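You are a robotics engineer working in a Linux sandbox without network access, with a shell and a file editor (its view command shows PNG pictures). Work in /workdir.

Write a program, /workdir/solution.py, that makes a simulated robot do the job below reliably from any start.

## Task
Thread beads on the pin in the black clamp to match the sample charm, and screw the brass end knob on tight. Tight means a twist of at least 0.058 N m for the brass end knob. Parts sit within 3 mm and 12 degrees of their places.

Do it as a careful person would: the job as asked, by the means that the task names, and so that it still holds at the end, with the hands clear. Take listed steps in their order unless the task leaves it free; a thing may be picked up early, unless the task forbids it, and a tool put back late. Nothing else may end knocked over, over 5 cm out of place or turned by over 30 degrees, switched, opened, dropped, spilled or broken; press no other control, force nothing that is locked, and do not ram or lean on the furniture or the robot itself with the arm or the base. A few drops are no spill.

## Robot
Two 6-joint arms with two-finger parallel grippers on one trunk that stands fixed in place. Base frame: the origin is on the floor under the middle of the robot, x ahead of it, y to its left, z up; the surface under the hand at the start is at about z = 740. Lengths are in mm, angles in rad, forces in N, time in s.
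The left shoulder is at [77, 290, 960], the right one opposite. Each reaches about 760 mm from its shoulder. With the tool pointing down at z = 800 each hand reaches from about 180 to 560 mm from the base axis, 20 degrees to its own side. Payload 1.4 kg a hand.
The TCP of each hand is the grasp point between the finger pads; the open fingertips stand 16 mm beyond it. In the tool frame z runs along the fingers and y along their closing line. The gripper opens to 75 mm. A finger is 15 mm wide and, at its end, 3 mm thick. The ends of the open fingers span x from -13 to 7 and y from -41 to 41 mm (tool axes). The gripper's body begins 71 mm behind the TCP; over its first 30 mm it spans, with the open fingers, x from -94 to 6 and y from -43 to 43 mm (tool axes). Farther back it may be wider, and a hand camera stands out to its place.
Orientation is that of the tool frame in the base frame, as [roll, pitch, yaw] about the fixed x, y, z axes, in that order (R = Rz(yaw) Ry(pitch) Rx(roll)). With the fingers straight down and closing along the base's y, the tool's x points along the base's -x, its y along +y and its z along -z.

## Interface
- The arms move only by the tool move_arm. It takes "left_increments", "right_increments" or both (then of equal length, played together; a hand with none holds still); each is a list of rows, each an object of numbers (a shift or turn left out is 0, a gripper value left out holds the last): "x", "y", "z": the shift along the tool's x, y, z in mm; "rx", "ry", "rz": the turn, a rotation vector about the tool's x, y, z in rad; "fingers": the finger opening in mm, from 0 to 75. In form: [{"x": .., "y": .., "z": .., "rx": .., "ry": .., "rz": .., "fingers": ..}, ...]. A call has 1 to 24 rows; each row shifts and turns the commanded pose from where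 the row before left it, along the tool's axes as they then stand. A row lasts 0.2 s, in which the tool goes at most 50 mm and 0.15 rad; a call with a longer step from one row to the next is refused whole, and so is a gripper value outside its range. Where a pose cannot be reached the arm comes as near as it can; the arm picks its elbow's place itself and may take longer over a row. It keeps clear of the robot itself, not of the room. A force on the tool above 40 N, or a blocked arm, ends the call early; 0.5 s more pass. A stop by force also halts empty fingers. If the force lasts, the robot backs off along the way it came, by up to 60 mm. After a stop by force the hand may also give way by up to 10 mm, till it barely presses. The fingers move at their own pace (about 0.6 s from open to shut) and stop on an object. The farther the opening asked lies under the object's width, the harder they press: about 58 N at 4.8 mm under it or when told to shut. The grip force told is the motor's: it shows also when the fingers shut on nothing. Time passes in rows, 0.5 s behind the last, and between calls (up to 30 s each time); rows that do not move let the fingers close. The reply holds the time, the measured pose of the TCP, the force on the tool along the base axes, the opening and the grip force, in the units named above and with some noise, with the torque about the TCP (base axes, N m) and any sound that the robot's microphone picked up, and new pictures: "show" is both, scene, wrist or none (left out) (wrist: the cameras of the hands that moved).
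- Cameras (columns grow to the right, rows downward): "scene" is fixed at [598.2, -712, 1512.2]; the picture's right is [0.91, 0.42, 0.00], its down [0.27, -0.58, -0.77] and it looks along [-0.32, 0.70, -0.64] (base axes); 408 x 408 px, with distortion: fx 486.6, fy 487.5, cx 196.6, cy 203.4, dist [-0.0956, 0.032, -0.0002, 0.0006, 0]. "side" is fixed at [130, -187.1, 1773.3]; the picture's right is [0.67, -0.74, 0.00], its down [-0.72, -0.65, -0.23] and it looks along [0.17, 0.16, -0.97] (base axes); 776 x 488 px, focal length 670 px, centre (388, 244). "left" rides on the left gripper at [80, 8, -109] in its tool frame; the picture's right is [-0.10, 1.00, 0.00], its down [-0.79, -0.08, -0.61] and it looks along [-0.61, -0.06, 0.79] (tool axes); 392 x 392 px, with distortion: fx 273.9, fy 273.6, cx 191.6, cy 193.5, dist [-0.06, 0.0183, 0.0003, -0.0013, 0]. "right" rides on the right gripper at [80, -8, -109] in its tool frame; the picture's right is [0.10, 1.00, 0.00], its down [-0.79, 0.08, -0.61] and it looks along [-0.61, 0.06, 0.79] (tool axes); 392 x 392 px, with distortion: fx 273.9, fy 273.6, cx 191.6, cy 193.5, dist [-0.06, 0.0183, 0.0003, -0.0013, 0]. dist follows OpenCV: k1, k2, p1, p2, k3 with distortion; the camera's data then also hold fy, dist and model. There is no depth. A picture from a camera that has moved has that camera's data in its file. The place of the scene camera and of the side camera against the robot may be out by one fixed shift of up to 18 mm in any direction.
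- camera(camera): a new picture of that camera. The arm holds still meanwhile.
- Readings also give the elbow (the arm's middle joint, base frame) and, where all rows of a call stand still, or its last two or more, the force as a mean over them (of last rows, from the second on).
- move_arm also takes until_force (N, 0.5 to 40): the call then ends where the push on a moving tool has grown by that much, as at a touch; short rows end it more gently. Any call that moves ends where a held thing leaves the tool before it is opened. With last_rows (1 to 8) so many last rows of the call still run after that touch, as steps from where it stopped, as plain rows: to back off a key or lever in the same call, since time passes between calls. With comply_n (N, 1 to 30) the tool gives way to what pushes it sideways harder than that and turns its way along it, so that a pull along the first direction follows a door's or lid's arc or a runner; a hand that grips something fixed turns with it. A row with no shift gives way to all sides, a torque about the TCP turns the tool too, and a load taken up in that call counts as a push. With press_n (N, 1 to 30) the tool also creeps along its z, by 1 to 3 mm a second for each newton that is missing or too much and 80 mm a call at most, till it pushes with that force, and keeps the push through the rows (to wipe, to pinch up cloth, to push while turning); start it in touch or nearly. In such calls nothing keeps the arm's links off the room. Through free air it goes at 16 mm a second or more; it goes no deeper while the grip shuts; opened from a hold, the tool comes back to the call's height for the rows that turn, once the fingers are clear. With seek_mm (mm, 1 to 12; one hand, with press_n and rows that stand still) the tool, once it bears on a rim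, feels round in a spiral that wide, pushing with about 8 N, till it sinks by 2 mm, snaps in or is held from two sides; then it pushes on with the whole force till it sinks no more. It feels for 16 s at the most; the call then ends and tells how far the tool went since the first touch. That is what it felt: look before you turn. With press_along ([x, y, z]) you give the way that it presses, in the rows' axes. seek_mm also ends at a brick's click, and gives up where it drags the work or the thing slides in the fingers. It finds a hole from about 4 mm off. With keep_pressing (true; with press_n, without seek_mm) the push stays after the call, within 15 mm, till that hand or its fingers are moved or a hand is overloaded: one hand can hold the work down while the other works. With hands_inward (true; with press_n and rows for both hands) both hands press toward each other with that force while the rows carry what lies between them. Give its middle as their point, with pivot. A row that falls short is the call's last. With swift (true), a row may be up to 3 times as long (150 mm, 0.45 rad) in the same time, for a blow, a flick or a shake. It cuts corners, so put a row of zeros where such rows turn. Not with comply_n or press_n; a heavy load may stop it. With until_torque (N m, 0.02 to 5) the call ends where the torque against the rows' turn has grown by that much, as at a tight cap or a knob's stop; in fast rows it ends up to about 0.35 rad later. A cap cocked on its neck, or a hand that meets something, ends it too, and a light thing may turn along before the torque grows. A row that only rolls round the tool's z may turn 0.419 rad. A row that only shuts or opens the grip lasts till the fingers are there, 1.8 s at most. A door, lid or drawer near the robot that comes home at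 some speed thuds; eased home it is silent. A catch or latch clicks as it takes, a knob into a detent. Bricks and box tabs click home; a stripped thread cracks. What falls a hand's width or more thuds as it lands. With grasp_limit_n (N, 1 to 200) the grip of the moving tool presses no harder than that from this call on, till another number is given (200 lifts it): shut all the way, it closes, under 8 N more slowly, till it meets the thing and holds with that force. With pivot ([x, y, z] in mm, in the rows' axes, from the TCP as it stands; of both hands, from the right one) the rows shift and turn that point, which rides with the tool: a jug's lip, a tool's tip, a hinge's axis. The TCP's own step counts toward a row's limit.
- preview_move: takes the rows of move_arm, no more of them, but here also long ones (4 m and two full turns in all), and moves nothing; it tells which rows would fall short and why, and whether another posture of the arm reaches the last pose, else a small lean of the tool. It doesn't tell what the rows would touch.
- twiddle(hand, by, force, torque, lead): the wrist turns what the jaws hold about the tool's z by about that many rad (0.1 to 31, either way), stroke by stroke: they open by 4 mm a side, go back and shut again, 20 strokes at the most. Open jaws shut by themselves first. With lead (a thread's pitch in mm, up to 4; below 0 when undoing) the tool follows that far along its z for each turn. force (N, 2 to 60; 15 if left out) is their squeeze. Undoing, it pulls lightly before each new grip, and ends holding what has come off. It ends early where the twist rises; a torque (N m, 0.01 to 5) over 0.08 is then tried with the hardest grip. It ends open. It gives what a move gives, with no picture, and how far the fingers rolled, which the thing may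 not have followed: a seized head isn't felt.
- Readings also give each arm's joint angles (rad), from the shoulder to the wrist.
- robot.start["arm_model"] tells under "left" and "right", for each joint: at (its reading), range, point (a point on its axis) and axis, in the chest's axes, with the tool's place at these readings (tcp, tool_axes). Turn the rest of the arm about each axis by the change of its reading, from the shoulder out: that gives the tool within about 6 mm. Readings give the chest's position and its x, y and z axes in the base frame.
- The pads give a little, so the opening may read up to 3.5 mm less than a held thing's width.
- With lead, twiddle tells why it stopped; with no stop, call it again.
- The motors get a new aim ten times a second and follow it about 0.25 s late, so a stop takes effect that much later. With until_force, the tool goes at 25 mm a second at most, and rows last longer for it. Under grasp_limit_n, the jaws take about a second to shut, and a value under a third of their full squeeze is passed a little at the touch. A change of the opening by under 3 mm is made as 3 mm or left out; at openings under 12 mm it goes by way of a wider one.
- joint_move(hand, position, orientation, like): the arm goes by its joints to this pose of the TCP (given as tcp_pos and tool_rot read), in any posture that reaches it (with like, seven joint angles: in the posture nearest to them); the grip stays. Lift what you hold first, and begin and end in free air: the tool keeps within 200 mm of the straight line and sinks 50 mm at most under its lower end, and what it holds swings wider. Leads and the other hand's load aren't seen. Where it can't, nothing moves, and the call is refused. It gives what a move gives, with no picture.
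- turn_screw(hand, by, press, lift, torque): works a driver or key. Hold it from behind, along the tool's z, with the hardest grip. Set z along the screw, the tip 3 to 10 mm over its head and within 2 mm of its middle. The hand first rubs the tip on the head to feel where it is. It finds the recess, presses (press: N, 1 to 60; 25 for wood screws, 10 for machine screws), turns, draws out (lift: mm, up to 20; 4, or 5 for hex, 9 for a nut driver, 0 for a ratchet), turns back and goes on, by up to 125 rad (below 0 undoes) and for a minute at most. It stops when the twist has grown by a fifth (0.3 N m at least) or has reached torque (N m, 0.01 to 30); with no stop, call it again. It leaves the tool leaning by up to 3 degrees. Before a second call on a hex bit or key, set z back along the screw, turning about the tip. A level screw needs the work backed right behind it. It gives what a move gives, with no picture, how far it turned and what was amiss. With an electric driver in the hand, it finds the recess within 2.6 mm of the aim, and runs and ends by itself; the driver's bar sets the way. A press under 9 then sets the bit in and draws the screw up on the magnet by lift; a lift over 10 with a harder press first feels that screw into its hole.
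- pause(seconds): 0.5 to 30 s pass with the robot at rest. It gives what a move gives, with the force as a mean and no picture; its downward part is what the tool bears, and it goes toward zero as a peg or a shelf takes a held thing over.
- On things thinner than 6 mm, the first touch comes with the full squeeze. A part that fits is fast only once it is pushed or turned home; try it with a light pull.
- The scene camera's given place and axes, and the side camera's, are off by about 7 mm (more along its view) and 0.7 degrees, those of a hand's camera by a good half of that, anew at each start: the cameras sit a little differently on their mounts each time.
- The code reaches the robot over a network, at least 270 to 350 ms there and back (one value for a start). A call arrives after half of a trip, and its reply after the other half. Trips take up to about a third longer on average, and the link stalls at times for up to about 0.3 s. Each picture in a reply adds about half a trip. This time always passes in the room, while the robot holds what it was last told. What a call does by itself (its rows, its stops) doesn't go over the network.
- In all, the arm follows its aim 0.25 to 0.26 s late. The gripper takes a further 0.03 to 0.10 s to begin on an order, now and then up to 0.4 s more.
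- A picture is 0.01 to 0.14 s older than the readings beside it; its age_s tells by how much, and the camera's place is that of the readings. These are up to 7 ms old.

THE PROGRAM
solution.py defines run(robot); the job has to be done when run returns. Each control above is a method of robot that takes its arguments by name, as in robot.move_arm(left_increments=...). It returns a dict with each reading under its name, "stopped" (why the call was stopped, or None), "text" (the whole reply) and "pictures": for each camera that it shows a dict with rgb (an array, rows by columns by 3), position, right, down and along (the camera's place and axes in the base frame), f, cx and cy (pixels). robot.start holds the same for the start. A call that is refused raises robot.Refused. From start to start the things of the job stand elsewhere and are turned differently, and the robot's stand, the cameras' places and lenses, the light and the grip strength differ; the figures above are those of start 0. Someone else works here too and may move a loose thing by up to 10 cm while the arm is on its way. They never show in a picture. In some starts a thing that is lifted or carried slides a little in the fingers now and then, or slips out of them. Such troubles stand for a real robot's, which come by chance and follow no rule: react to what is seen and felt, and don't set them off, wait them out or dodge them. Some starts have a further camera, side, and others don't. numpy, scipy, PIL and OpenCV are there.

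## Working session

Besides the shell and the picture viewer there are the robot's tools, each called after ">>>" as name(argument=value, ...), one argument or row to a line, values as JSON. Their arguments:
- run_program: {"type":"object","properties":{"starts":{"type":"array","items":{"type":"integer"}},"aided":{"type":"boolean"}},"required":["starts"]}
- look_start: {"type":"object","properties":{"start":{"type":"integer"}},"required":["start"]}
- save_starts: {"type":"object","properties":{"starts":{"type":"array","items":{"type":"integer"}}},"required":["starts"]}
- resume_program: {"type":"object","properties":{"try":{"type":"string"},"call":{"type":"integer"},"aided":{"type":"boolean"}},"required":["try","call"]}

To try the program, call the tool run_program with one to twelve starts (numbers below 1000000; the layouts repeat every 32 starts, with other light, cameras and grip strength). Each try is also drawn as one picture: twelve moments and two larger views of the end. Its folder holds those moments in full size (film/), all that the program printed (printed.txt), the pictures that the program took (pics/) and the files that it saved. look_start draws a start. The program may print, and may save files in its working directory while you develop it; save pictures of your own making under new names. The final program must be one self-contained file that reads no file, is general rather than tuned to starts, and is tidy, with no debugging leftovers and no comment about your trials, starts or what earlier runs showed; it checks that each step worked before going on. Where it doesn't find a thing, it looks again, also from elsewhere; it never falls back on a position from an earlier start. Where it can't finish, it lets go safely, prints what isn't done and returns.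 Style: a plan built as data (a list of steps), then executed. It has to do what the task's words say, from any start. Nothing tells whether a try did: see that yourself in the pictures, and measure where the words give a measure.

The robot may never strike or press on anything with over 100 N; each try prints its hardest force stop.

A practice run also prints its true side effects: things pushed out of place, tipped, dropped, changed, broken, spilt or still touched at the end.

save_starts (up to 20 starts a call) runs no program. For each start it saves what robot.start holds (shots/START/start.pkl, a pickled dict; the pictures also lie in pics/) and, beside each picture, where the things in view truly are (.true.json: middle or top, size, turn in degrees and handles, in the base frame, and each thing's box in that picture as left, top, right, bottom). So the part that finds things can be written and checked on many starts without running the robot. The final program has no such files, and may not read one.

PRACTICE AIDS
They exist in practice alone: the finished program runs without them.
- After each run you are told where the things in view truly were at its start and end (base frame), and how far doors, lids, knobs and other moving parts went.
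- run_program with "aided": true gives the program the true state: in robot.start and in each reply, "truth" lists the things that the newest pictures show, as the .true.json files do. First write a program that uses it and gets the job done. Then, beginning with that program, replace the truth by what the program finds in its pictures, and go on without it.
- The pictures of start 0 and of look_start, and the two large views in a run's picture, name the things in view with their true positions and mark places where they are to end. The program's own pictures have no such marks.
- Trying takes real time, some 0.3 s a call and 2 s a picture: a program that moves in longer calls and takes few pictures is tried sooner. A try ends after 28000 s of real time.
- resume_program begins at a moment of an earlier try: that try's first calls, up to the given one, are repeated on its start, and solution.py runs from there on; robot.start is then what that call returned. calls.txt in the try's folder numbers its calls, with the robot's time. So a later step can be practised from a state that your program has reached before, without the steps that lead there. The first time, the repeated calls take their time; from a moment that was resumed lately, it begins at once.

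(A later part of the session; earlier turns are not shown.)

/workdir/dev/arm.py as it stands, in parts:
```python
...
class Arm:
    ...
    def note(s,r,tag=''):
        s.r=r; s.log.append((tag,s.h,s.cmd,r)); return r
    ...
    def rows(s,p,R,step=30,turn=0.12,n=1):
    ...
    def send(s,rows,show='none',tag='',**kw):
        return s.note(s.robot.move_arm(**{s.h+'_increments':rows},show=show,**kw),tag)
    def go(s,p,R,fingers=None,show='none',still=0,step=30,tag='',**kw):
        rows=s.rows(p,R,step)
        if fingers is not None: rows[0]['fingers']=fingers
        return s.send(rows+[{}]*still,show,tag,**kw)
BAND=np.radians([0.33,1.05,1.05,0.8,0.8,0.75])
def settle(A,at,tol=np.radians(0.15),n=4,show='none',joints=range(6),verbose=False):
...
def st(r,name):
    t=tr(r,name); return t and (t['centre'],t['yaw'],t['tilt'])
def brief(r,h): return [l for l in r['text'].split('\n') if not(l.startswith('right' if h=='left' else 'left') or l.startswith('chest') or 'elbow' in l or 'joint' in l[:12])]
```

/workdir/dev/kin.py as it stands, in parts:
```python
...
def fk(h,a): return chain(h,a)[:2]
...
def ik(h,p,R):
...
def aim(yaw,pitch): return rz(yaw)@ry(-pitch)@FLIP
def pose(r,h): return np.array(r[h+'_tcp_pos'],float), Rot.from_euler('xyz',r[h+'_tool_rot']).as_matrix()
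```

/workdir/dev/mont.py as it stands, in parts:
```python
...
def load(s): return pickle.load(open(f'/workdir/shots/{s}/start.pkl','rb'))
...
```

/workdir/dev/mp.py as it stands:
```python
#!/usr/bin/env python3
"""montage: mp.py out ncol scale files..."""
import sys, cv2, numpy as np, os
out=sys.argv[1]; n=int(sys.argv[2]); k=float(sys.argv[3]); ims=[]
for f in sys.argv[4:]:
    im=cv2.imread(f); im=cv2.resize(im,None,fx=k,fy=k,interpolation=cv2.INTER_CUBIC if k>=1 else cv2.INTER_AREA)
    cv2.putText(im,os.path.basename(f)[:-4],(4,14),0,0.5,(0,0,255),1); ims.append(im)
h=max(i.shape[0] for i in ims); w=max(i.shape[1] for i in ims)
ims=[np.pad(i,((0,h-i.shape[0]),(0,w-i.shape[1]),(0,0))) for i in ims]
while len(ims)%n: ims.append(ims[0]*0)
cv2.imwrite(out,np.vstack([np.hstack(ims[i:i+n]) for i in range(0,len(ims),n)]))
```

View /workdir/dev/m.png

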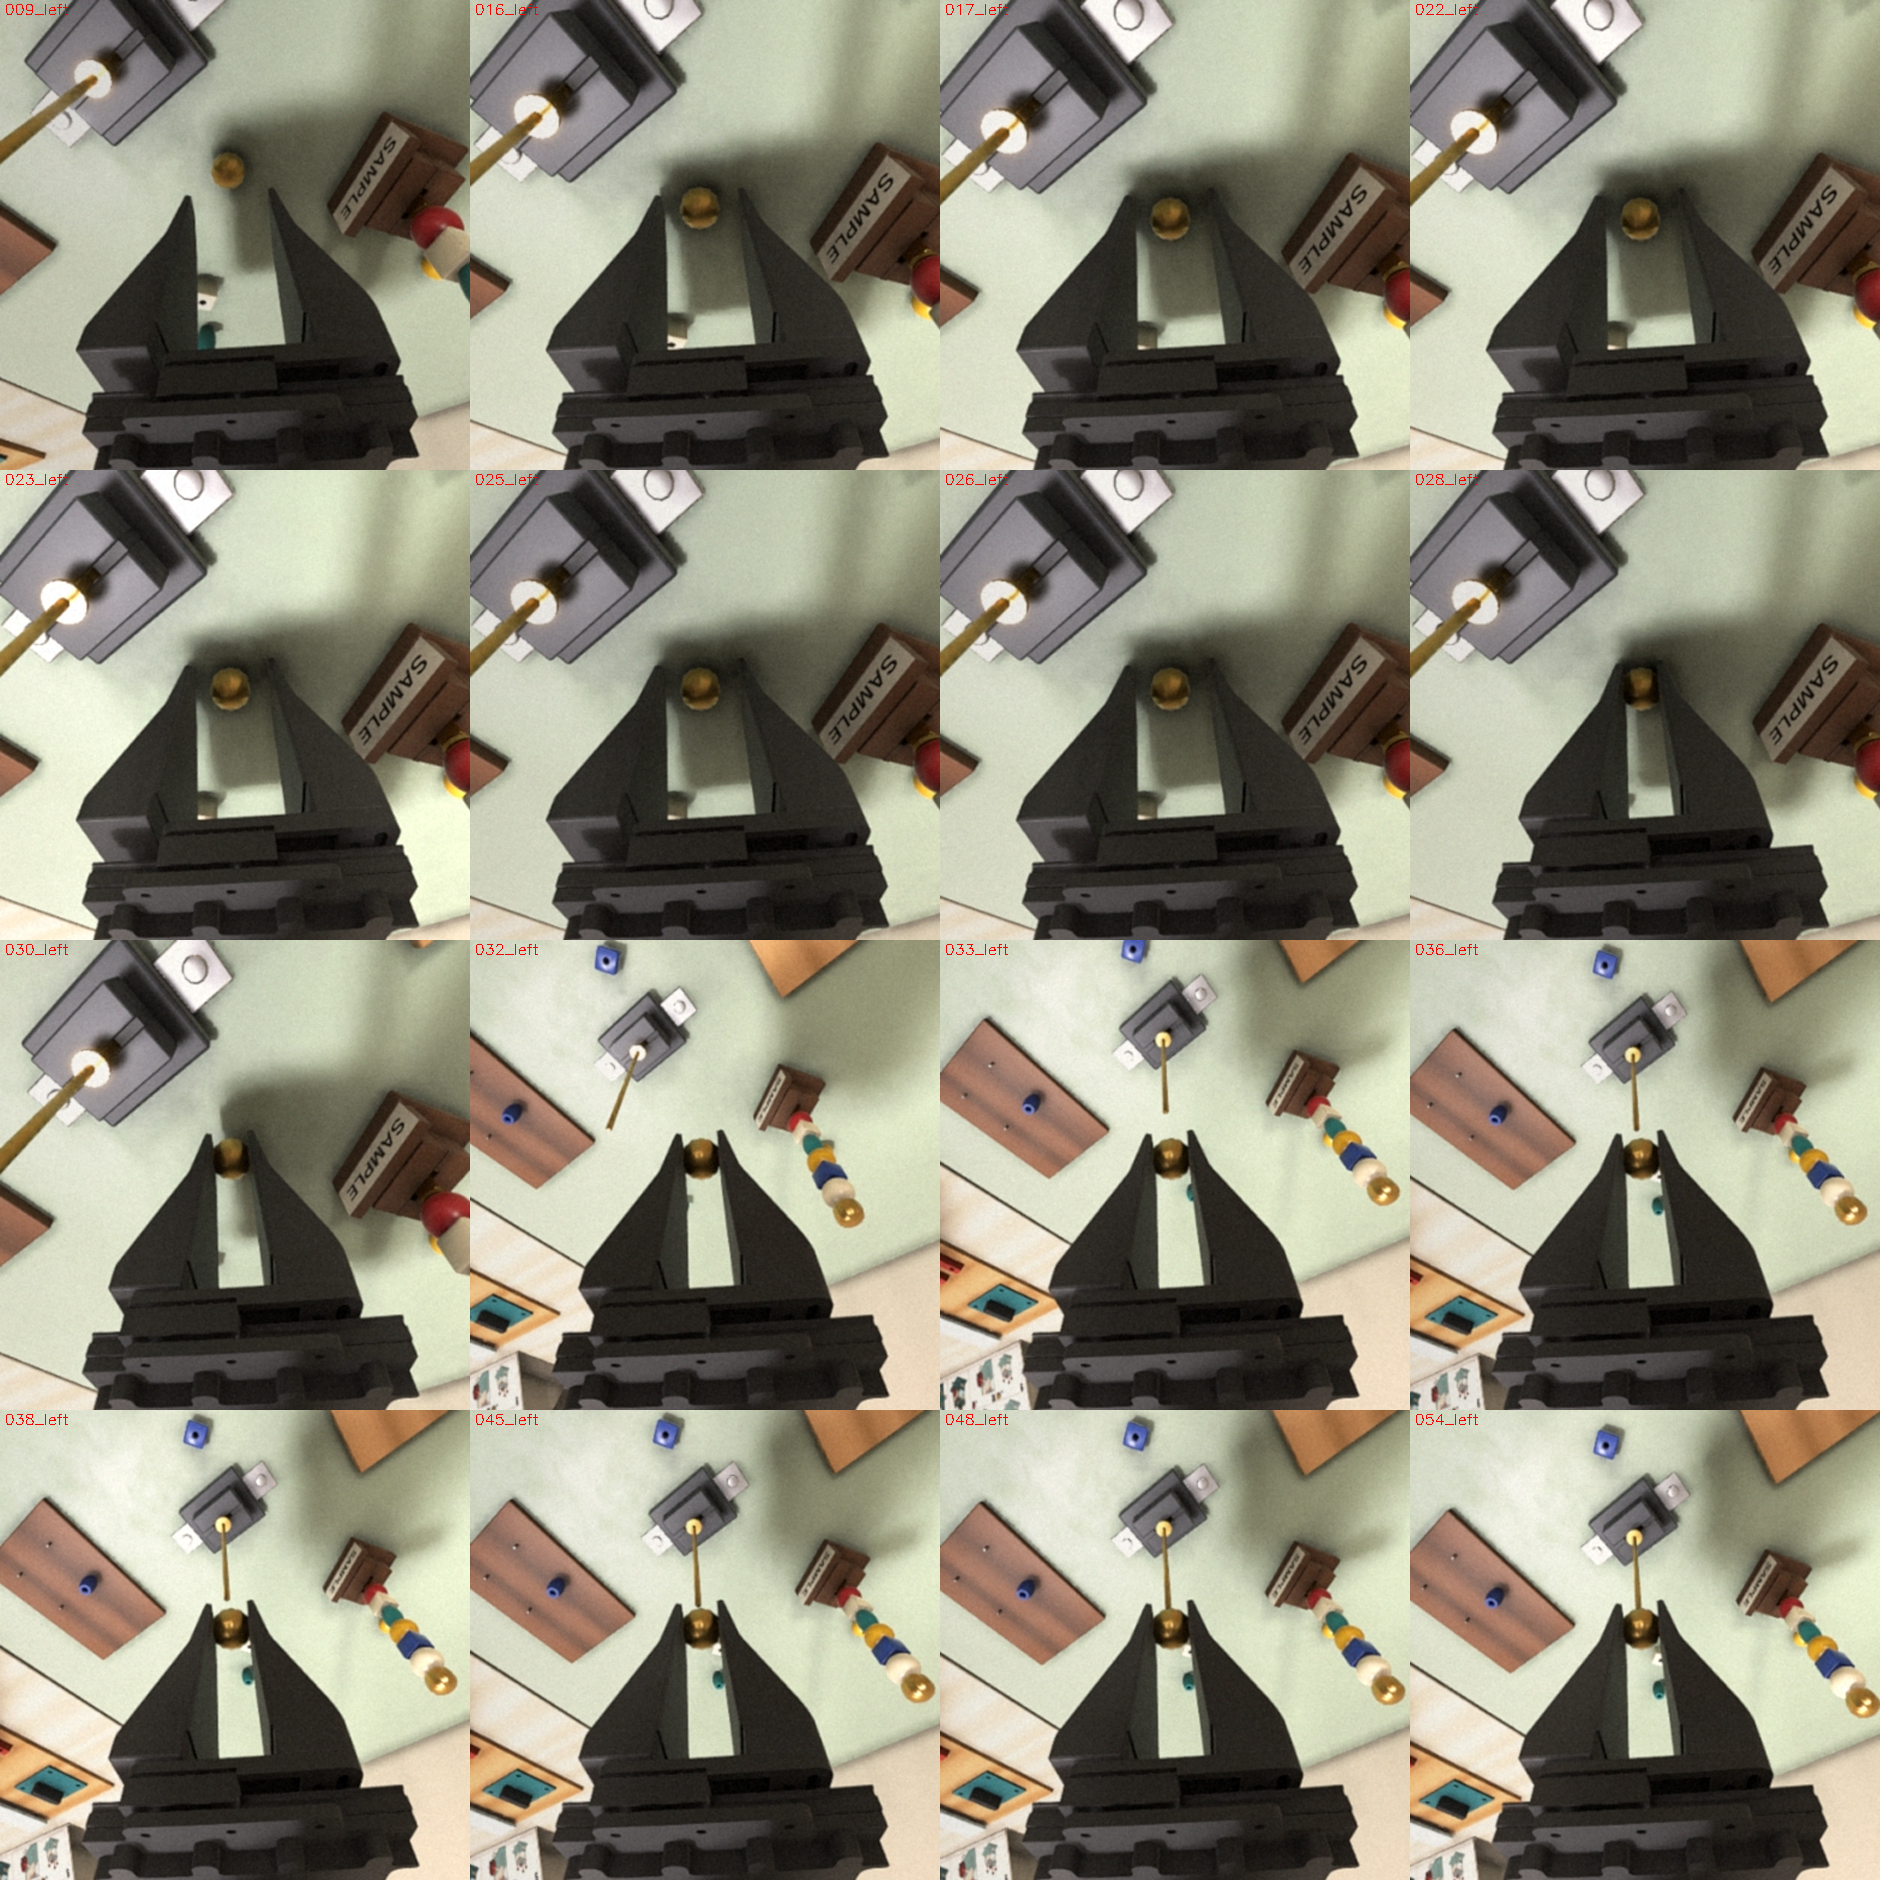

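```bash
cd /workdir && cat > solution.py <<'E'
import sys; sys.path.insert(0,'/workdir/dev')
from arm import *
def run(robot):
    LOG=[]; K='brass end knob'; h='left'
    A=Arm(robot,h,LOG); A.cmd=pickle.load(open('/workdir/runs/006_start0/log.pkl','rb'))[-1][2]
    try:
        q=A.q()
        for i in range(10):
            c=q+np.radians([0,0.8+0.3*(i+1),0,0,0,0])
            r=A.go(*fk(h,c),still=2,show='wrist'); print(i,np.degrees(A.q()-q),r['left_tcp_pos'],r['left_mean force'],st(r,K),brief(r,h)[8:])
        for i in range(6):
            r=A.note(robot.twiddle(hand=h,by=3.0,force=15,lead=1.0,torque=0.08)); print(brief(r,h))
            r=A.note(robot.camera(camera='left')); print(st(r,K))
    finally: pickle.dump(LOG,open('log.pkl','wb'))
E
```

```text
(no output)
```

>>> resume_program(
  try="006_start0",
  call=46,
  aided=true,
)

```text
start 0: the program ran to its end; ended at 254 s after 22 calls; force stops 0; side effects: charm end is still touched; picture: runs/007_start0/film.png
truly, at the start (base frame, mm): red round bead middle [217.0, 83.0, 749.0], turned -153.0 degrees; cream cube bead middle [498.0, -46.0, 748.0], turned 33.0 degrees; teal barrel bead middle [538.0, -77.0, 751.0], turned -58.0 degrees; yellow round bead middle [575.0, 92.0, 749.0], turned 38.0 degrees; blue cube bead middle [305.0, 41.0, 748.0], turned -146.0 degrees; cream round bead middle [180.0, -127.0, 749.0], turned 121.0 degrees; brass end knob middle [435.0, 24.0, 748.0], turned -98.0 degrees; charm pin middle [365.0, 20.0, 826.0], turned -90.0 degrees; teal round bead middle [335.0, 161.0, 757.0], turned -90.0 degrees; red cube bead middle [287.0, 161.0, 756.0], turned -90.0 degrees; pale bead board middle [335.0, 185.0, 747.0], turned -90.0 degrees; short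 bearing block middle [395.0, -532.0, 766.0], turned -90.0 degrees; bearing cap middle [395.0, -442.0, 754.0], turned -90.0 degrees; bearing cap middle [395.0, -487.0, 754.0], turned -90.0 degrees; short bearing block middle [395.0, -577.0, 766.0], turned -90.0 degrees; sample charm middle [496.0, 92.0, 825.0], turned -57.0 degrees
truly, at the end (base frame, mm): red round bead middle [217.0, 83.0, 749.0], turned -153.0 degrees; cream cube bead middle [498.0, -46.0, 748.0], turned 33.0 degrees; teal barrel bead middle [538.0, -77.0, 751.0], turned -58.0 degrees; yellow round bead middle [575.0, 92.0, 749.0], turned 38.0 degrees; blue cube bead middle [305.0, 41.0, 748.0], turned -146.0 degrees; cream round bead middle [180.0, -127.0, 749.0], turned 121.0 degrees; brass end knob middle [363.0, 25.0, 904.0], turned 78.0 degrees; charm pin middle [364.0, 23.0, 826.0], turned -90.0 degrees; blue barrel bead middle [335.0, -121.0, 759.0], turned -90.0 degrees; sample charm middle [496.0, 92.0, 825.0], turned -57.0 degrees; teal round bead middle [335.0, 161.0, 757.0], turned -90.0 degrees; dark bead board middle [335.0, -145.0, 747.0], turned -90.0 degrees; red cube bead middle [287.0, 161.0, 756.0], turned -90.0 degrees; pale bead board middle [335.0, 185.0, 747.0], turned -90.0 degrees; short bearing block middle [395.0, -532.0, 766.0], turned -90.0 degrees; bearing cap middle [395.0, -442.0, 754.0], turned -90.0 degrees
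9] ([364.0, 20.0, 904.0], -99.0, 0) []
7 [-0.06  1.56  0.11 -0.07 -0.16 -0.06] [360.8, 20.4, 913.8] [-3.25, 3.07, 1.75] ([364.0, 20.0, 904.0], -99.0, 0) []
8 [-0.02  1.65 -0.   -0.05 -0.16  0.01] [361.2, 20.4, 913.6] [-1.45, 1.09, 3.36] ([364.0, 20.0, 904.0], -99.0, 0) []
9 [-0.05  1.63  0.06 -0.09 -0.16 -0.06] [361.0, 20.3, 913.5] [-1.31, 0.87, 4.62] ([364.0, 20.0, 904.0], -99.0, 0) []
['t: 153.8', 'left_tcp_pos: [365.1, 13.8, 875.1]', 'left_tool_rot: [-3.063, 0.033, 0.25]', 'left_force: [-0.5, 1.4, 1.5]', 'left_mean force: [-0.14, 0.26, 1.29]', 'left_wrist_torque: [-0.02, 0.05, 0.07]', 'left_width: 75.1', 'left_grasp_force: 0.0', 'fingers rolled: 1.972', 'strokes: 5']
([365.0, 20.0, 904.0], 152.0, 0)
['t: 182.8', 'left_tcp_pos: [365.7, 12.7, 861.7]', 'left_tool_rot: [-3.027, 0.056, 0.255]', 'left_force: [1.7, -2.7, 0.4]', 'left_wrist_torque: [-0.12, -0.03, 0.05]', 'left_width: 10.7', 'left_grasp_force: 21.6', 'fingers rolled: 0.052', 'strokes: 3', 'stopped: the arm has no room for the strokes']
([368.0, 12.0, 904.0], 151.0, 3)
['t: 245.0', 'left_tcp_pos: [363.6, 6.1, 834.8]', 'left_tool_rot: [-3.07, -0.014, 1.024]', 'left_force: [0.2, -1.4, 0.1]', 'left_mean force: [0.65, -0.75, 0.32]', 'left_wrist_torque: [0.03, 0.02, -0.02]', 'left_width: 0.0', 'left_grasp_force: 44.5', 'fingers rolled: 0.0', 'strokes: 0', 'stopped: the grip shut on nothing']
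([363.0, 26.0, 904.0], 78.0, 2)
['t: 247.8', 'left_tcp_pos: [363.5, 6.2, 834.7]', 'left_tool_rot: [-3.07, -0.016, 1.024]', 'left_force: [0.0, -0.4, 0.4]', 'left_mean force: [0.33, -0.62, 0.47]', 'left_wrist_torque: [0.05, -0.03, 0.0]', 'left_width: 0.0', 'left_grasp_force: 44.1', 'fingers rolled: 0.0', 'strokes: 0', 'stopped: the jaws are shut, and hold nothing']
([363.0, 26.0, 904.0], 78.0, 2)
['t: 250.6', 'left_tcp_pos: [363.5, 6.2, 834.6]', 'left_tool_rot: [-3.07, -0.016, 1.024]', 'left_force: [1.0, -0.9, 0.6]', 'left_mean force: [0.44, -0.99, 0.44]', 'left_wrist_torque: [0.05, 0.01, 0.01]', 'left_width: 0.0', 'left_grasp_force: 44.0', 'fingers rolled: 0.0', 'strokes: 0', 'stopped: the jaws are shut, and hold nothing']
([363.0, 26.0, 904.0], 78.0, 2)
['t: 253.4', 'left_tcp_pos: [363.4, 6.2, 834.6]', 'left_tool_rot: [-3.068, -0.016, 1.025]', 'left_force: [0.0, -0.8, 1.2]', 'left_mean force: [0.56, -0.8, 0.52]', 'left_wrist_torque: [0.05, 0.03, -0.02]', 'left_width: 0.0', 'left_grasp_force: 44.7', 'fingers rolled: 0.0', 'strokes: 0', 'stopped: the jaws are shut, and hold nothing']
([363.0, 25.0, 904.0], 78.0, 2)
```

```bash
cd /workdir && head -10 runs/007_start0/printed.txt;  P=runs/007_start0/pics; dev/mp.py dev/m.png 4 1.0 $(ls $P/*left.png | tail -8)
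```

```text
0 [-0.03  0.06 -0.01 -0.05  0.    0.03] [362.3, 19.9, 924.5] [-3.6, 3.24, -1.1] ([366.0, 19.0, 915.0], -98.0, 1) []
1 [ 0.01  0.1  -0.06 -0.06 -0.12 -0.01] [362.4, 19.7, 924.4] [-2.37, 2.1, 0.22] ([366.0, 19.0, 915.0], -99.0, 1) []
2 [-0.02  0.35 -0.08 -0.04 -0.04  0.02] [362.3, 19.8, 922.8] [-1.19, 1.4, 0.33] ([366.0, 19.0, 913.0], -99.0, 1) []
3 [-0.07  0.6   0.07 -0.16 -0.01  0.07] [361.9, 19.8, 920.4] [-2.43, 2.26, -0.11] ([366.0, 20.0, 911.0], -99.0, 1) []
4 [-0.06  1.07 -0.12 -0.03 -0.07  0.05] [361.8, 19.8, 918.0] [-2.3, 2.17, 0.18] ([365.0, 20.0, 908.0], -99.0, 1) []
5 [-0.05  1.02  0.01 -0.11 -0.07  0.05] [361.7, 19.9, 917.8] [-1.67, 1.74, 0.63] ([365.0, 20.0, 908.0], -99.0, 1) []
6 [ 0.    1.65 -0.04  0.1  -0.17 -0.  ] [360.9, 20.8, 913.9] [-2.21, 1.76, 1.09] ([364.0, 20.0, 904.0], -99.0, 0) []
7 [-0.06  1.56  0.11 -0.07 -0.16 -0.06] [360.8, 20.4, 913.8] [-3.25, 3.07, 1.75] ([364.0, 20.0, 904.0], -99.0, 0) []
8 [-0.02  1.65 -0.   -0.05 -0.16  0.01] [361.2, 20.4, 913.6] [-1.45, 1.09, 3.36] ([364.0, 20.0, 904.0], -99.0, 0) []
9 [-0.05  1.63  0.06 -0.09 -0.16 -0.06] [361.0, 20.3, 913.5] [-1.31, 0.87, 4.62] ([364.0, 20.0, 904.0], -99.0, 0) []
```

View /workdir/dev/m.png

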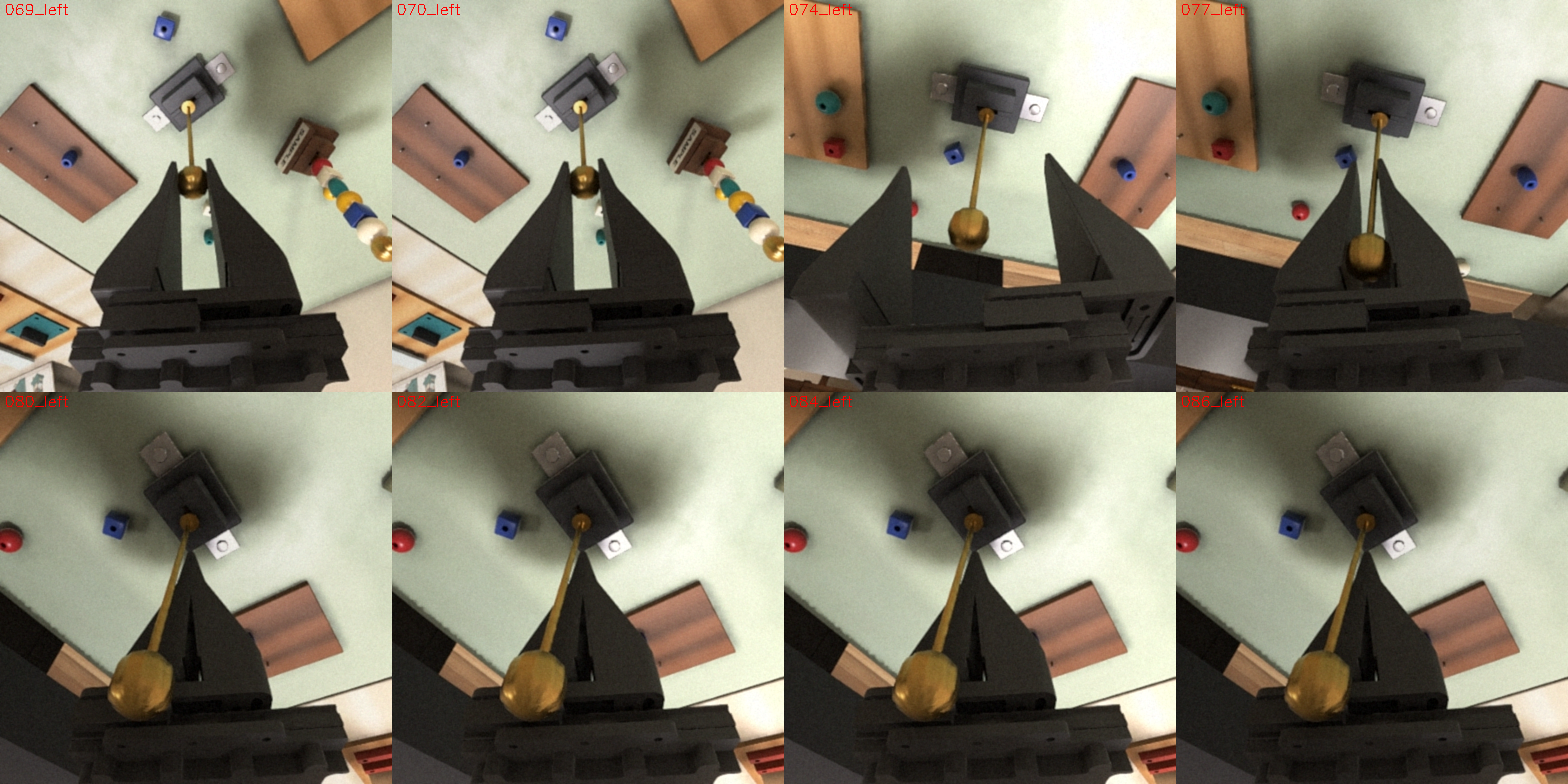

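```bash
cd /workdir && cat >> dev/arm.py <<'E'
def follow(A,Q,band=BAND,show='none',still=2,**kw):
    h=A.h; Q=np.array(Q); V=np.gradient(Q,axis=0); rows=[]
    for q,v in zip(Q,V): rows+=A.rows(*fk(h,q+band*np.clip(v/np.radians(0.15),-1,1)),step=45,turn=0.145)
    while len(rows)>22: A.send(rows[:22],**kw); rows=rows[22:]
    return A.send(rows+[{}]*still,show=show,**kw)
E
cat > solution.py <<'E'
import sys; sys.path.insert(0,'/workdir/dev')
from arm import *
def run(robot):
    LOG=[]; K='brass end knob'; h='left'
    A=Arm(robot,h,LOG); A.cmd=pickle.load(open('/workdir/runs/007_start0/log.pkl','rb'))[9][2]
    try:
        q=A.q(); p0,R0=pose(A.r,h); c=np.array([0,0,10.]); C=p0+R0@c
        A.go(*fk(h,q)); r=A.send([{'fingers':34}],show='wrist'); print(st(r,K))
        def P(y):
            R=aim(-0.6+np.radians(y),0); return ik(h,C-R@c,R)
        cur=0
        for i in range(9):
            follow(A,[P(y) for y in np.linspace(cur,50,15)]); settle(A,P(50),tol=np.radians(.25),n=3,show='wrist')
            print('back',pose(A.r,h)[0]-fk(h,P(50))[0],st(A.r,K))
            r=A.send([{'fingers':0}],show='wrist',grasp_limit_n=[10,10,10,10,10,20,20,40,200][i]); print('  grip',r['left_width'],r['left_grasp_force'],st(r,K),st(r,'charm pin'))
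            for y in (25,0,-25,-50):
                r=follow(A,[P(v) for v in np.linspace(y+25,y,5)],show='wrist')
                print('  ',y,np.degrees(ik(h,*A.cmd)-A.q()),r['left_mean force'],r['left_wrist_torque'],st(r,K),brief(r,h)[8:])
            A.go(*fk(h,A.q())); r=A.send([{'fingers':34}],show='wrist'); print('  open',st(r,K)); cur=-50
    finally: pickle.dump(LOG,open('log.pkl','wb'))
E
sed -n 50,60p runs/007_start0/calls.txt
```

```text
50 72.5 s move_arm
51 74.1 s move_arm
52 75.6 s move_arm
53 77.2 s move_arm
54 78.7 s move_arm
55 80.3 s move_arm
56 81.8 s move_arm
57 153.8 s twiddle
58 154.0 s camera
59 182.8 s twiddle
60 183.1 s camera
```

>>> resume_program(
  try="007_start0",
  call=56,
  aided=true,
)

```text
start 0: the program ran to its end; ended at 299 s after 110 calls; force stops 0; side effects: none; picture: runs/008_start0/film.png
truly, at the start (base frame, mm): red round bead middle [217.0, 83.0, 749.0], turned -153.0 degrees; cream cube bead middle [498.0, -46.0, 748.0], turned 33.0 degrees; teal barrel bead middle [538.0, -77.0, 751.0], turned -58.0 degrees; yellow round bead middle [575.0, 92.0, 749.0], turned 38.0 degrees; blue cube bead middle [305.0, 41.0, 748.0], turned -146.0 degrees; cream round bead middle [180.0, -127.0, 749.0], turned 121.0 degrees; brass end knob middle [435.0, 24.0, 748.0], turned -98.0 degrees; charm pin middle [365.0, 20.0, 826.0], turned -90.0 degrees; teal round bead middle [335.0, 161.0, 757.0], turned -90.0 degrees; red cube bead middle [287.0, 161.0, 756.0], turned -90.0 degrees; pale bead board middle [335.0, 185.0, 747.0], turned -90.0 degrees; short bearing block middle [395.0, -532.0, 766.0], turned -90.0 degrees; bearing cap middle [395.0, -442.0, 754.0], turned -90.0 degrees; bearing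 cap middle [395.0, -487.0, 754.0], turned -90.0 degrees; short bearing block middle [395.0, -577.0, 766.0], turned -90.0 degrees; sample charm middle [496.0, 92.0, 825.0], turned -57.0 degrees
truly, at the end (base frame, mm): red round bead middle [217.0, 83.0, 749.0], turned -153.0 degrees; cream cube bead middle [498.0, -46.0, 748.0], turned 33.0 degrees; teal barrel bead middle [538.0, -77.0, 751.0], turned -58.0 degrees; yellow round bead middle [575.0, 92.0, 749.0], turned 38.0 degrees; blue cube bead middle [305.0, 41.0, 748.0], turned -146.0 degrees; cream round bead middle [180.0, -127.0, 749.0], turned 121.0 degrees; brass end knob middle [365.0, 20.0, 903.0], turned 101.0 degrees; charm pin middle [365.0, 20.0, 826.0], turned -91.0 degrees; sample charm middle [496.0, 92.0, 825.0], turned -57.0 degrees; teal round bead middle [335.0, 161.0, 757.0], turned -90.0 degrees; blue barrel bead middle [335.0, -121.0, 759.0], turned -90.0 degrees; red cube bead middle [287.0, 161.0, 756.0], turned -90.0 degrees; pale bead board middle [335.0, 185.0, 747.0], turned -90.0 degrees; dark bead board middle [335.0, -145.0, 747.0], turned -90.0 degrees; short bearing block middle [395.0, -532.0, 766.0], turned -90.0 degrees; bearing cap middle [395.0, -442.0, 754.0], turned -90.0 degrees
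17  1.02 -0.58  0.1  -0.22 -1.32] [-3.08, 3.18, -1.0] [-0.02, 0.0, 0.09] ([365.0, 22.0, 907.0], 108.0, 1) []
   0 [-0.15  0.8  -0.23 -0.06 -0.4  -1.13] [-5.47, 5.5, -2.54] [-0.03, -0.06, 0.13] ([365.0, 20.0, 908.0], 83.0, 0) []
   -25 [-0.27 -1.5   1.34 -0.84 -0.38 -0.85] [5.23, -4.11, 1.71] [0.02, -0.04, 0.06] ([364.0, 20.0, 903.0], 58.0, 1) []
   -50 [-0.28 -1.5   1.25 -0.79 -0.44 -0.86] [3.37, -2.58, 0.48] [0.0, -0.05, 0.07] ([362.0, 20.0, 903.0], 32.0, 1) []
  open ([366.0, 20.0, 903.0], 32.0, 0)
back [-5.09 -0.46 -3.3 ] ([365.0, 20.0, 903.0], 32.0, 0)
  grip 16.3 16.2 ([363.0, 24.0, 904.0], 32.0, 2) ([364.0, 22.0, 826.0], -90.0, 2)
   25 [-0.01  0.72 -0.   -0.25 -0.11 -1.24] [-5.13, 5.06, -1.97] [-0.03, -0.07, 0.06] ([367.0, 20.0, 910.0], 10.0, 1) []
   0 [ 0.02  0.8  -0.18 -0.14 -0.16 -1.41] [-6.03, 5.91, -2.31] [-0.08, -0.05, 0.07] ([364.0, 18.0, 910.0], -15.0, 1) []
   -25 [-0.13 -1.54  1.46 -1.24 -0.04 -1.22] [5.53, -4.56, 1.93] [0.04, 0.03, 0.1] ([362.0, 18.0, 905.0], -39.0, 1) []
   -50 [-0.33 -1.92  1.62 -1.08 -0.19 -0.82] [6.35, -5.19, 1.39] [0.03, 0.0, 0.05] ([362.0, 19.0, 903.0], -64.0, 1) []
  open ([365.0, 20.0, 903.0], -65.0, 0)
back [-3.99  0.34 -2.  ] ([365.0, 20.0, 903.0], -65.0, 0)
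  grip 16.3 34.6 ([363.0, 24.0, 903.0], -64.0, 2) ([364.0, 22.0, 826.0], -90.0, 2)
   25 [-0.24  1.03 -0.53 -0.19 -0.02 -1.01] [-5.66, 4.96, -2.66] [-0.02, -0.03, 0.07] ([365.0, 22.0, 908.0], -87.0, 1) []
   0 [-0.15  0.67  0.06 -0.47 -0.19 -1.13] [-5.48, 5.57, -2.33] [-0.05, -0.06, 0.06] ([364.0, 20.0, 908.0], -112.0, 0) []
   -25 [-0.12 -1.39  1.64 -1.6  -0.36 -1.12] [5.52, -4.23, 1.82] [0.02, -0.01, 0.12] ([362.0, 20.0, 906.0], -136.0, 1) []
   -50 [-0.26 -1.9   2.15 -1.61 -0.4  -1.  ] [5.35, -4.05, 1.5] [0.02, -0.03, 0.07] ([362.0, 20.0, 905.0], -160.0, 1) []
  open ([365.0, 20.0, 903.0], -160.0, 0)
back [-4.49  3.04 -4.6 ] ([365.0, 20.0, 903.0], -160.0, 0)
  grip 16.3 58.4 ([363.0, 26.0, 903.0], -160.0, 3) ([364.0, 23.0, 826.0], -90.0, 3)
   25 [-0.16  0.97 -0.51 -0.48 -0.28 -1.21] [-5.26, 5.12, -2.56] [-0.01, -0.01, 0.08] ([365.0, 23.0, 911.0], 176.0, 1) []
   0 [-0.28  0.9  -0.27 -0.29 -0.43 -0.99] [-5.38, 5.56, -2.15] [0.03, -0.1, 0.05] ([366.0, 21.0, 911.0], 151.0, 1) []
   -25 [-0.04 -1.56  1.71 -1.27 -0.83 -0.91] [5.32, -4.14, 1.15] [0.05, -0.01, 0.07] ([364.0, 19.0, 908.0], 125.0, 0) []
   -50 [-0.13 -2.17  1.7  -0.71 -0.91 -1.12] [6.55, -5.14, 0.52] [0.01, -0.08, 0.07] ([364.0, 19.0, 903.0], 101.0, 1) []
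  open ([365.0, 20.0, 903.0], 101.0, 0)
```

```bash
cd /workdir && cut -c1-170 runs/008_start0/printed.txt | head -42;  P=runs/008_start0/pics; dev/mp.py dev/m.png 4 1.0 $(ls $P/*left.png | tail -8)
```

```text
([365.0, 20.0, 904.0], -99.0, 0)
back [-0.99 -1.56 -2.5 ] ([365.0, 20.0, 904.0], -99.0, 0)
  grip 15.9 11.7 ([365.0, 21.0, 904.0], -99.0, 0) ([365.0, 20.0, 826.0], -90.0, 0)
   25 [-0.41  1.12 -0.94  0.93  0.19 -1.25] [-5.94, 5.53, -2.29] [-0.06, -0.05, 0.06] ([368.0, 20.0, 908.0], -122.0, 1) []
   0 [-0.31  1.15 -0.95  0.91  0.16 -1.14] [-5.93, 5.88, -2.61] [-0.02, -0.08, 0.08] ([365.0, 19.0, 908.0], -147.0, 1) []
   -25 [-0.38 -1.27  1.28 -0.8   0.21 -1.09] [3.98, -3.66, 1.49] [0.02, 0.05, 0.05] ([363.0, 19.0, 906.0], -171.0, 1) []
   -50 [-0.41 -1.19  0.67 -0.16 -0.16 -1.13] [5.6, -4.83, 2.07] [-0.02, 0.01, 0.05] ([362.0, 20.0, 904.0], 164.0, 1) []
  open ([365.0, 20.0, 904.0], 164.0, 0)
back [-1.69  0.14 -0.5 ] ([365.0, 20.0, 904.0], 164.0, 0)
  grip 16.6 9.0 ([363.0, 23.0, 904.0], 164.0, 1) ([364.0, 21.0, 826.0], -90.0, 1)
   25 [-0.31  1.72 -1.85  1.42 -0.19 -1.06] [-5.45, 4.74, 0.29] [-0.05, -0.06, 0.05] ([366.0, 22.0, 906.0], 141.0, 1) []
   0 [-0.28  1.65 -1.74  1.28 -0.09 -1.16] [-5.39, 5.29, -1.04] [-0.03, -0.01, 0.06] ([364.0, 21.0, 906.0], 116.0, 0) []
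   -25 [-0.23 -0.86  1.16 -0.54 -0.07 -1.24] [3.62, -3.1, 0.91] [-0.01, 0.0, 0.08] ([363.0, 19.0, 906.0], 91.0, 1) []
   -50 [-0.42 -1.2   1.19 -0.64 -0.   -1.06] [4.84, -4.0, 1.48] [0.01, 0.05, 0.06] ([362.0, 21.0, 904.0], 67.0, 1) []
  open ([365.0, 20.0, 904.0], 67.0, 0)
back [-2.99 -1.16 -1.6 ] ([365.0, 20.0, 904.0], 67.0, 0)
  grip 16.6 7.5 ([364.0, 22.0, 904.0], 67.0, 1) ([364.0, 21.0, 826.0], -90.0, 1)
   25 [-0.23  0.88 -0.34  0.37 -0.03 -1.26] [-5.54, 4.82, -2.29] [-0.04, 0.0, 0.1] ([368.0, 20.0, 908.0], 44.0, 1) []
   0 [-0.19  1.42 -1.26  0.87  0.   -1.25] [-5.8, 5.27, -2.34] [-0.03, -0.05, 0.07] ([365.0, 19.0, 908.0], 19.0, 1) []
   -25 [-0.2  -1.09  1.28 -0.98 -0.03 -1.15] [4.06, -4.12, 1.41] [0.04, 0.01, 0.1] ([363.0, 18.0, 906.0], -5.0, 1) []
   -50 [-0.35 -1.87  1.89 -1.45 -0.22 -1.14] [6.12, -5.52, 2.5] [0.01, 0.03, 0.07] ([361.0, 20.0, 904.0], -29.0, 1) []
  open ([365.0, 20.0, 904.0], -29.0, 0)
back [-2.49 -1.56 -2.9 ] ([365.0, 20.0, 904.0], -29.0, 0)
  grip 16.6 11.6 ([364.0, 22.0, 904.0], -29.0, 1) ([365.0, 21.0, 826.0], -90.0, 1)
   25 [-0.1   0.86 -0.34  0.18 -0.18 -1.27] [-3.81, 3.48, -0.97] [0.01, -0.02, 0.08] ([366.0, 20.0, 909.0], -53.0, 0) []
   0 [-0.06  1.01 -0.53  0.29 -0.2  -1.51] [-5.28, 5.39, -2.13] [-0.03, -0.01, 0.08] ([364.0, 19.0, 909.0], -78.0, 1) []
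   -25 [-0.35 -1.4   1.34 -1.16 -0.01 -1.23] [5.25, -4.63, 2.56] [0.02, 0.03, 0.1] ([362.0, 21.0, 906.0], -103.0, 1) []
   -50 [-0.58 -1.69  1.43 -0.95  0.08 -0.96] [5.73, -5.02, 1.84] [-0.01, 0.03, 0.07] ([362.0, 21.0, 904.0], -128.0, 1) []
  open ([365.0, 20.0, 904.0], -128.0, 0)
back [-1.69 -1.66 -0.5 ] ([365.0, 20.0, 904.0], -128.0, 0)
  grip 16.3 12.3 ([364.0, 22.0, 904.0], -128.0, 1) ([365.0, 21.0, 826.0], -90.0, 1)
   25 [-0.15  1.44 -1.38  0.88 -0.12 -0.99] [-5.09, 5.57, -2.45] [-0.05, 0.01, 0.06] ([365.0, 21.0, 906.0], -153.0, 0) []
   0 [-0.08  1.52 -1.49  0.94 -0.   -1.13] [-5.18, 5.8, -2.39] [-0.05, -0.05, 0.09] ([363.0, 20.0, 906.0], -177.0, 1) []
   -25 [-0.17 -1.06  1.74 -1.08  0.01 -1.19] [2.93, -2.49, 0.97] [0.0, 0.02, 0.08] ([363.0, 18.0, 907.0], 158.0, 1) []
   -50 [-0.31 -1.3   1.45 -0.99 -0.14 -1.17] [5.68, -5.32, 3.22] [0.01, 0.04, 0.07] ([361.0, 21.0, 905.0], 133.0, 2) []
  open ([365.0, 20.0, 904.0], 132.0, 0)
back [-2.49 -1.26 -1.6 ] ([365.0, 20.0, 904.0], 132.0, 0)
  grip 15.9 16.4 ([364.0, 22.0, 904.0], 132.0, 1) ([364.0, 21.0, 826.0], -90.0, 1)
   25 [-0.17  1.02 -0.58  0.1  -0.22 -1.32] [-3.08, 3.18, -1.0] [-0.02, 0.0, 0.09] ([365.0, 22.0, 907.0], 108.0, 1) []
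   0 [-0.15  0.8  -0.23 -0.06 -0.4  -1.13] [-5.47, 5.5, -2.54] [-0.03, -0.06, 0.13] ([365.0, 20.0, 908.0], 83.0, 0) []
   -25 [-0.27 -1.5   1.34 -0.84 -0.38 -0.85] [5.23, -4.11, 1.71] [0.02, -0.04, 0.06] ([364.0, 20.0, 903.0], 58.0, 1) []
   -50 [-0.28 -1.5   1.25 -0.79 -0.44 -0.86] [3.37, -2.58, 0.48] [0.0, -0.05, 0.07] ([362.0, 20.0, 903.0], 32.0, 1) []
```

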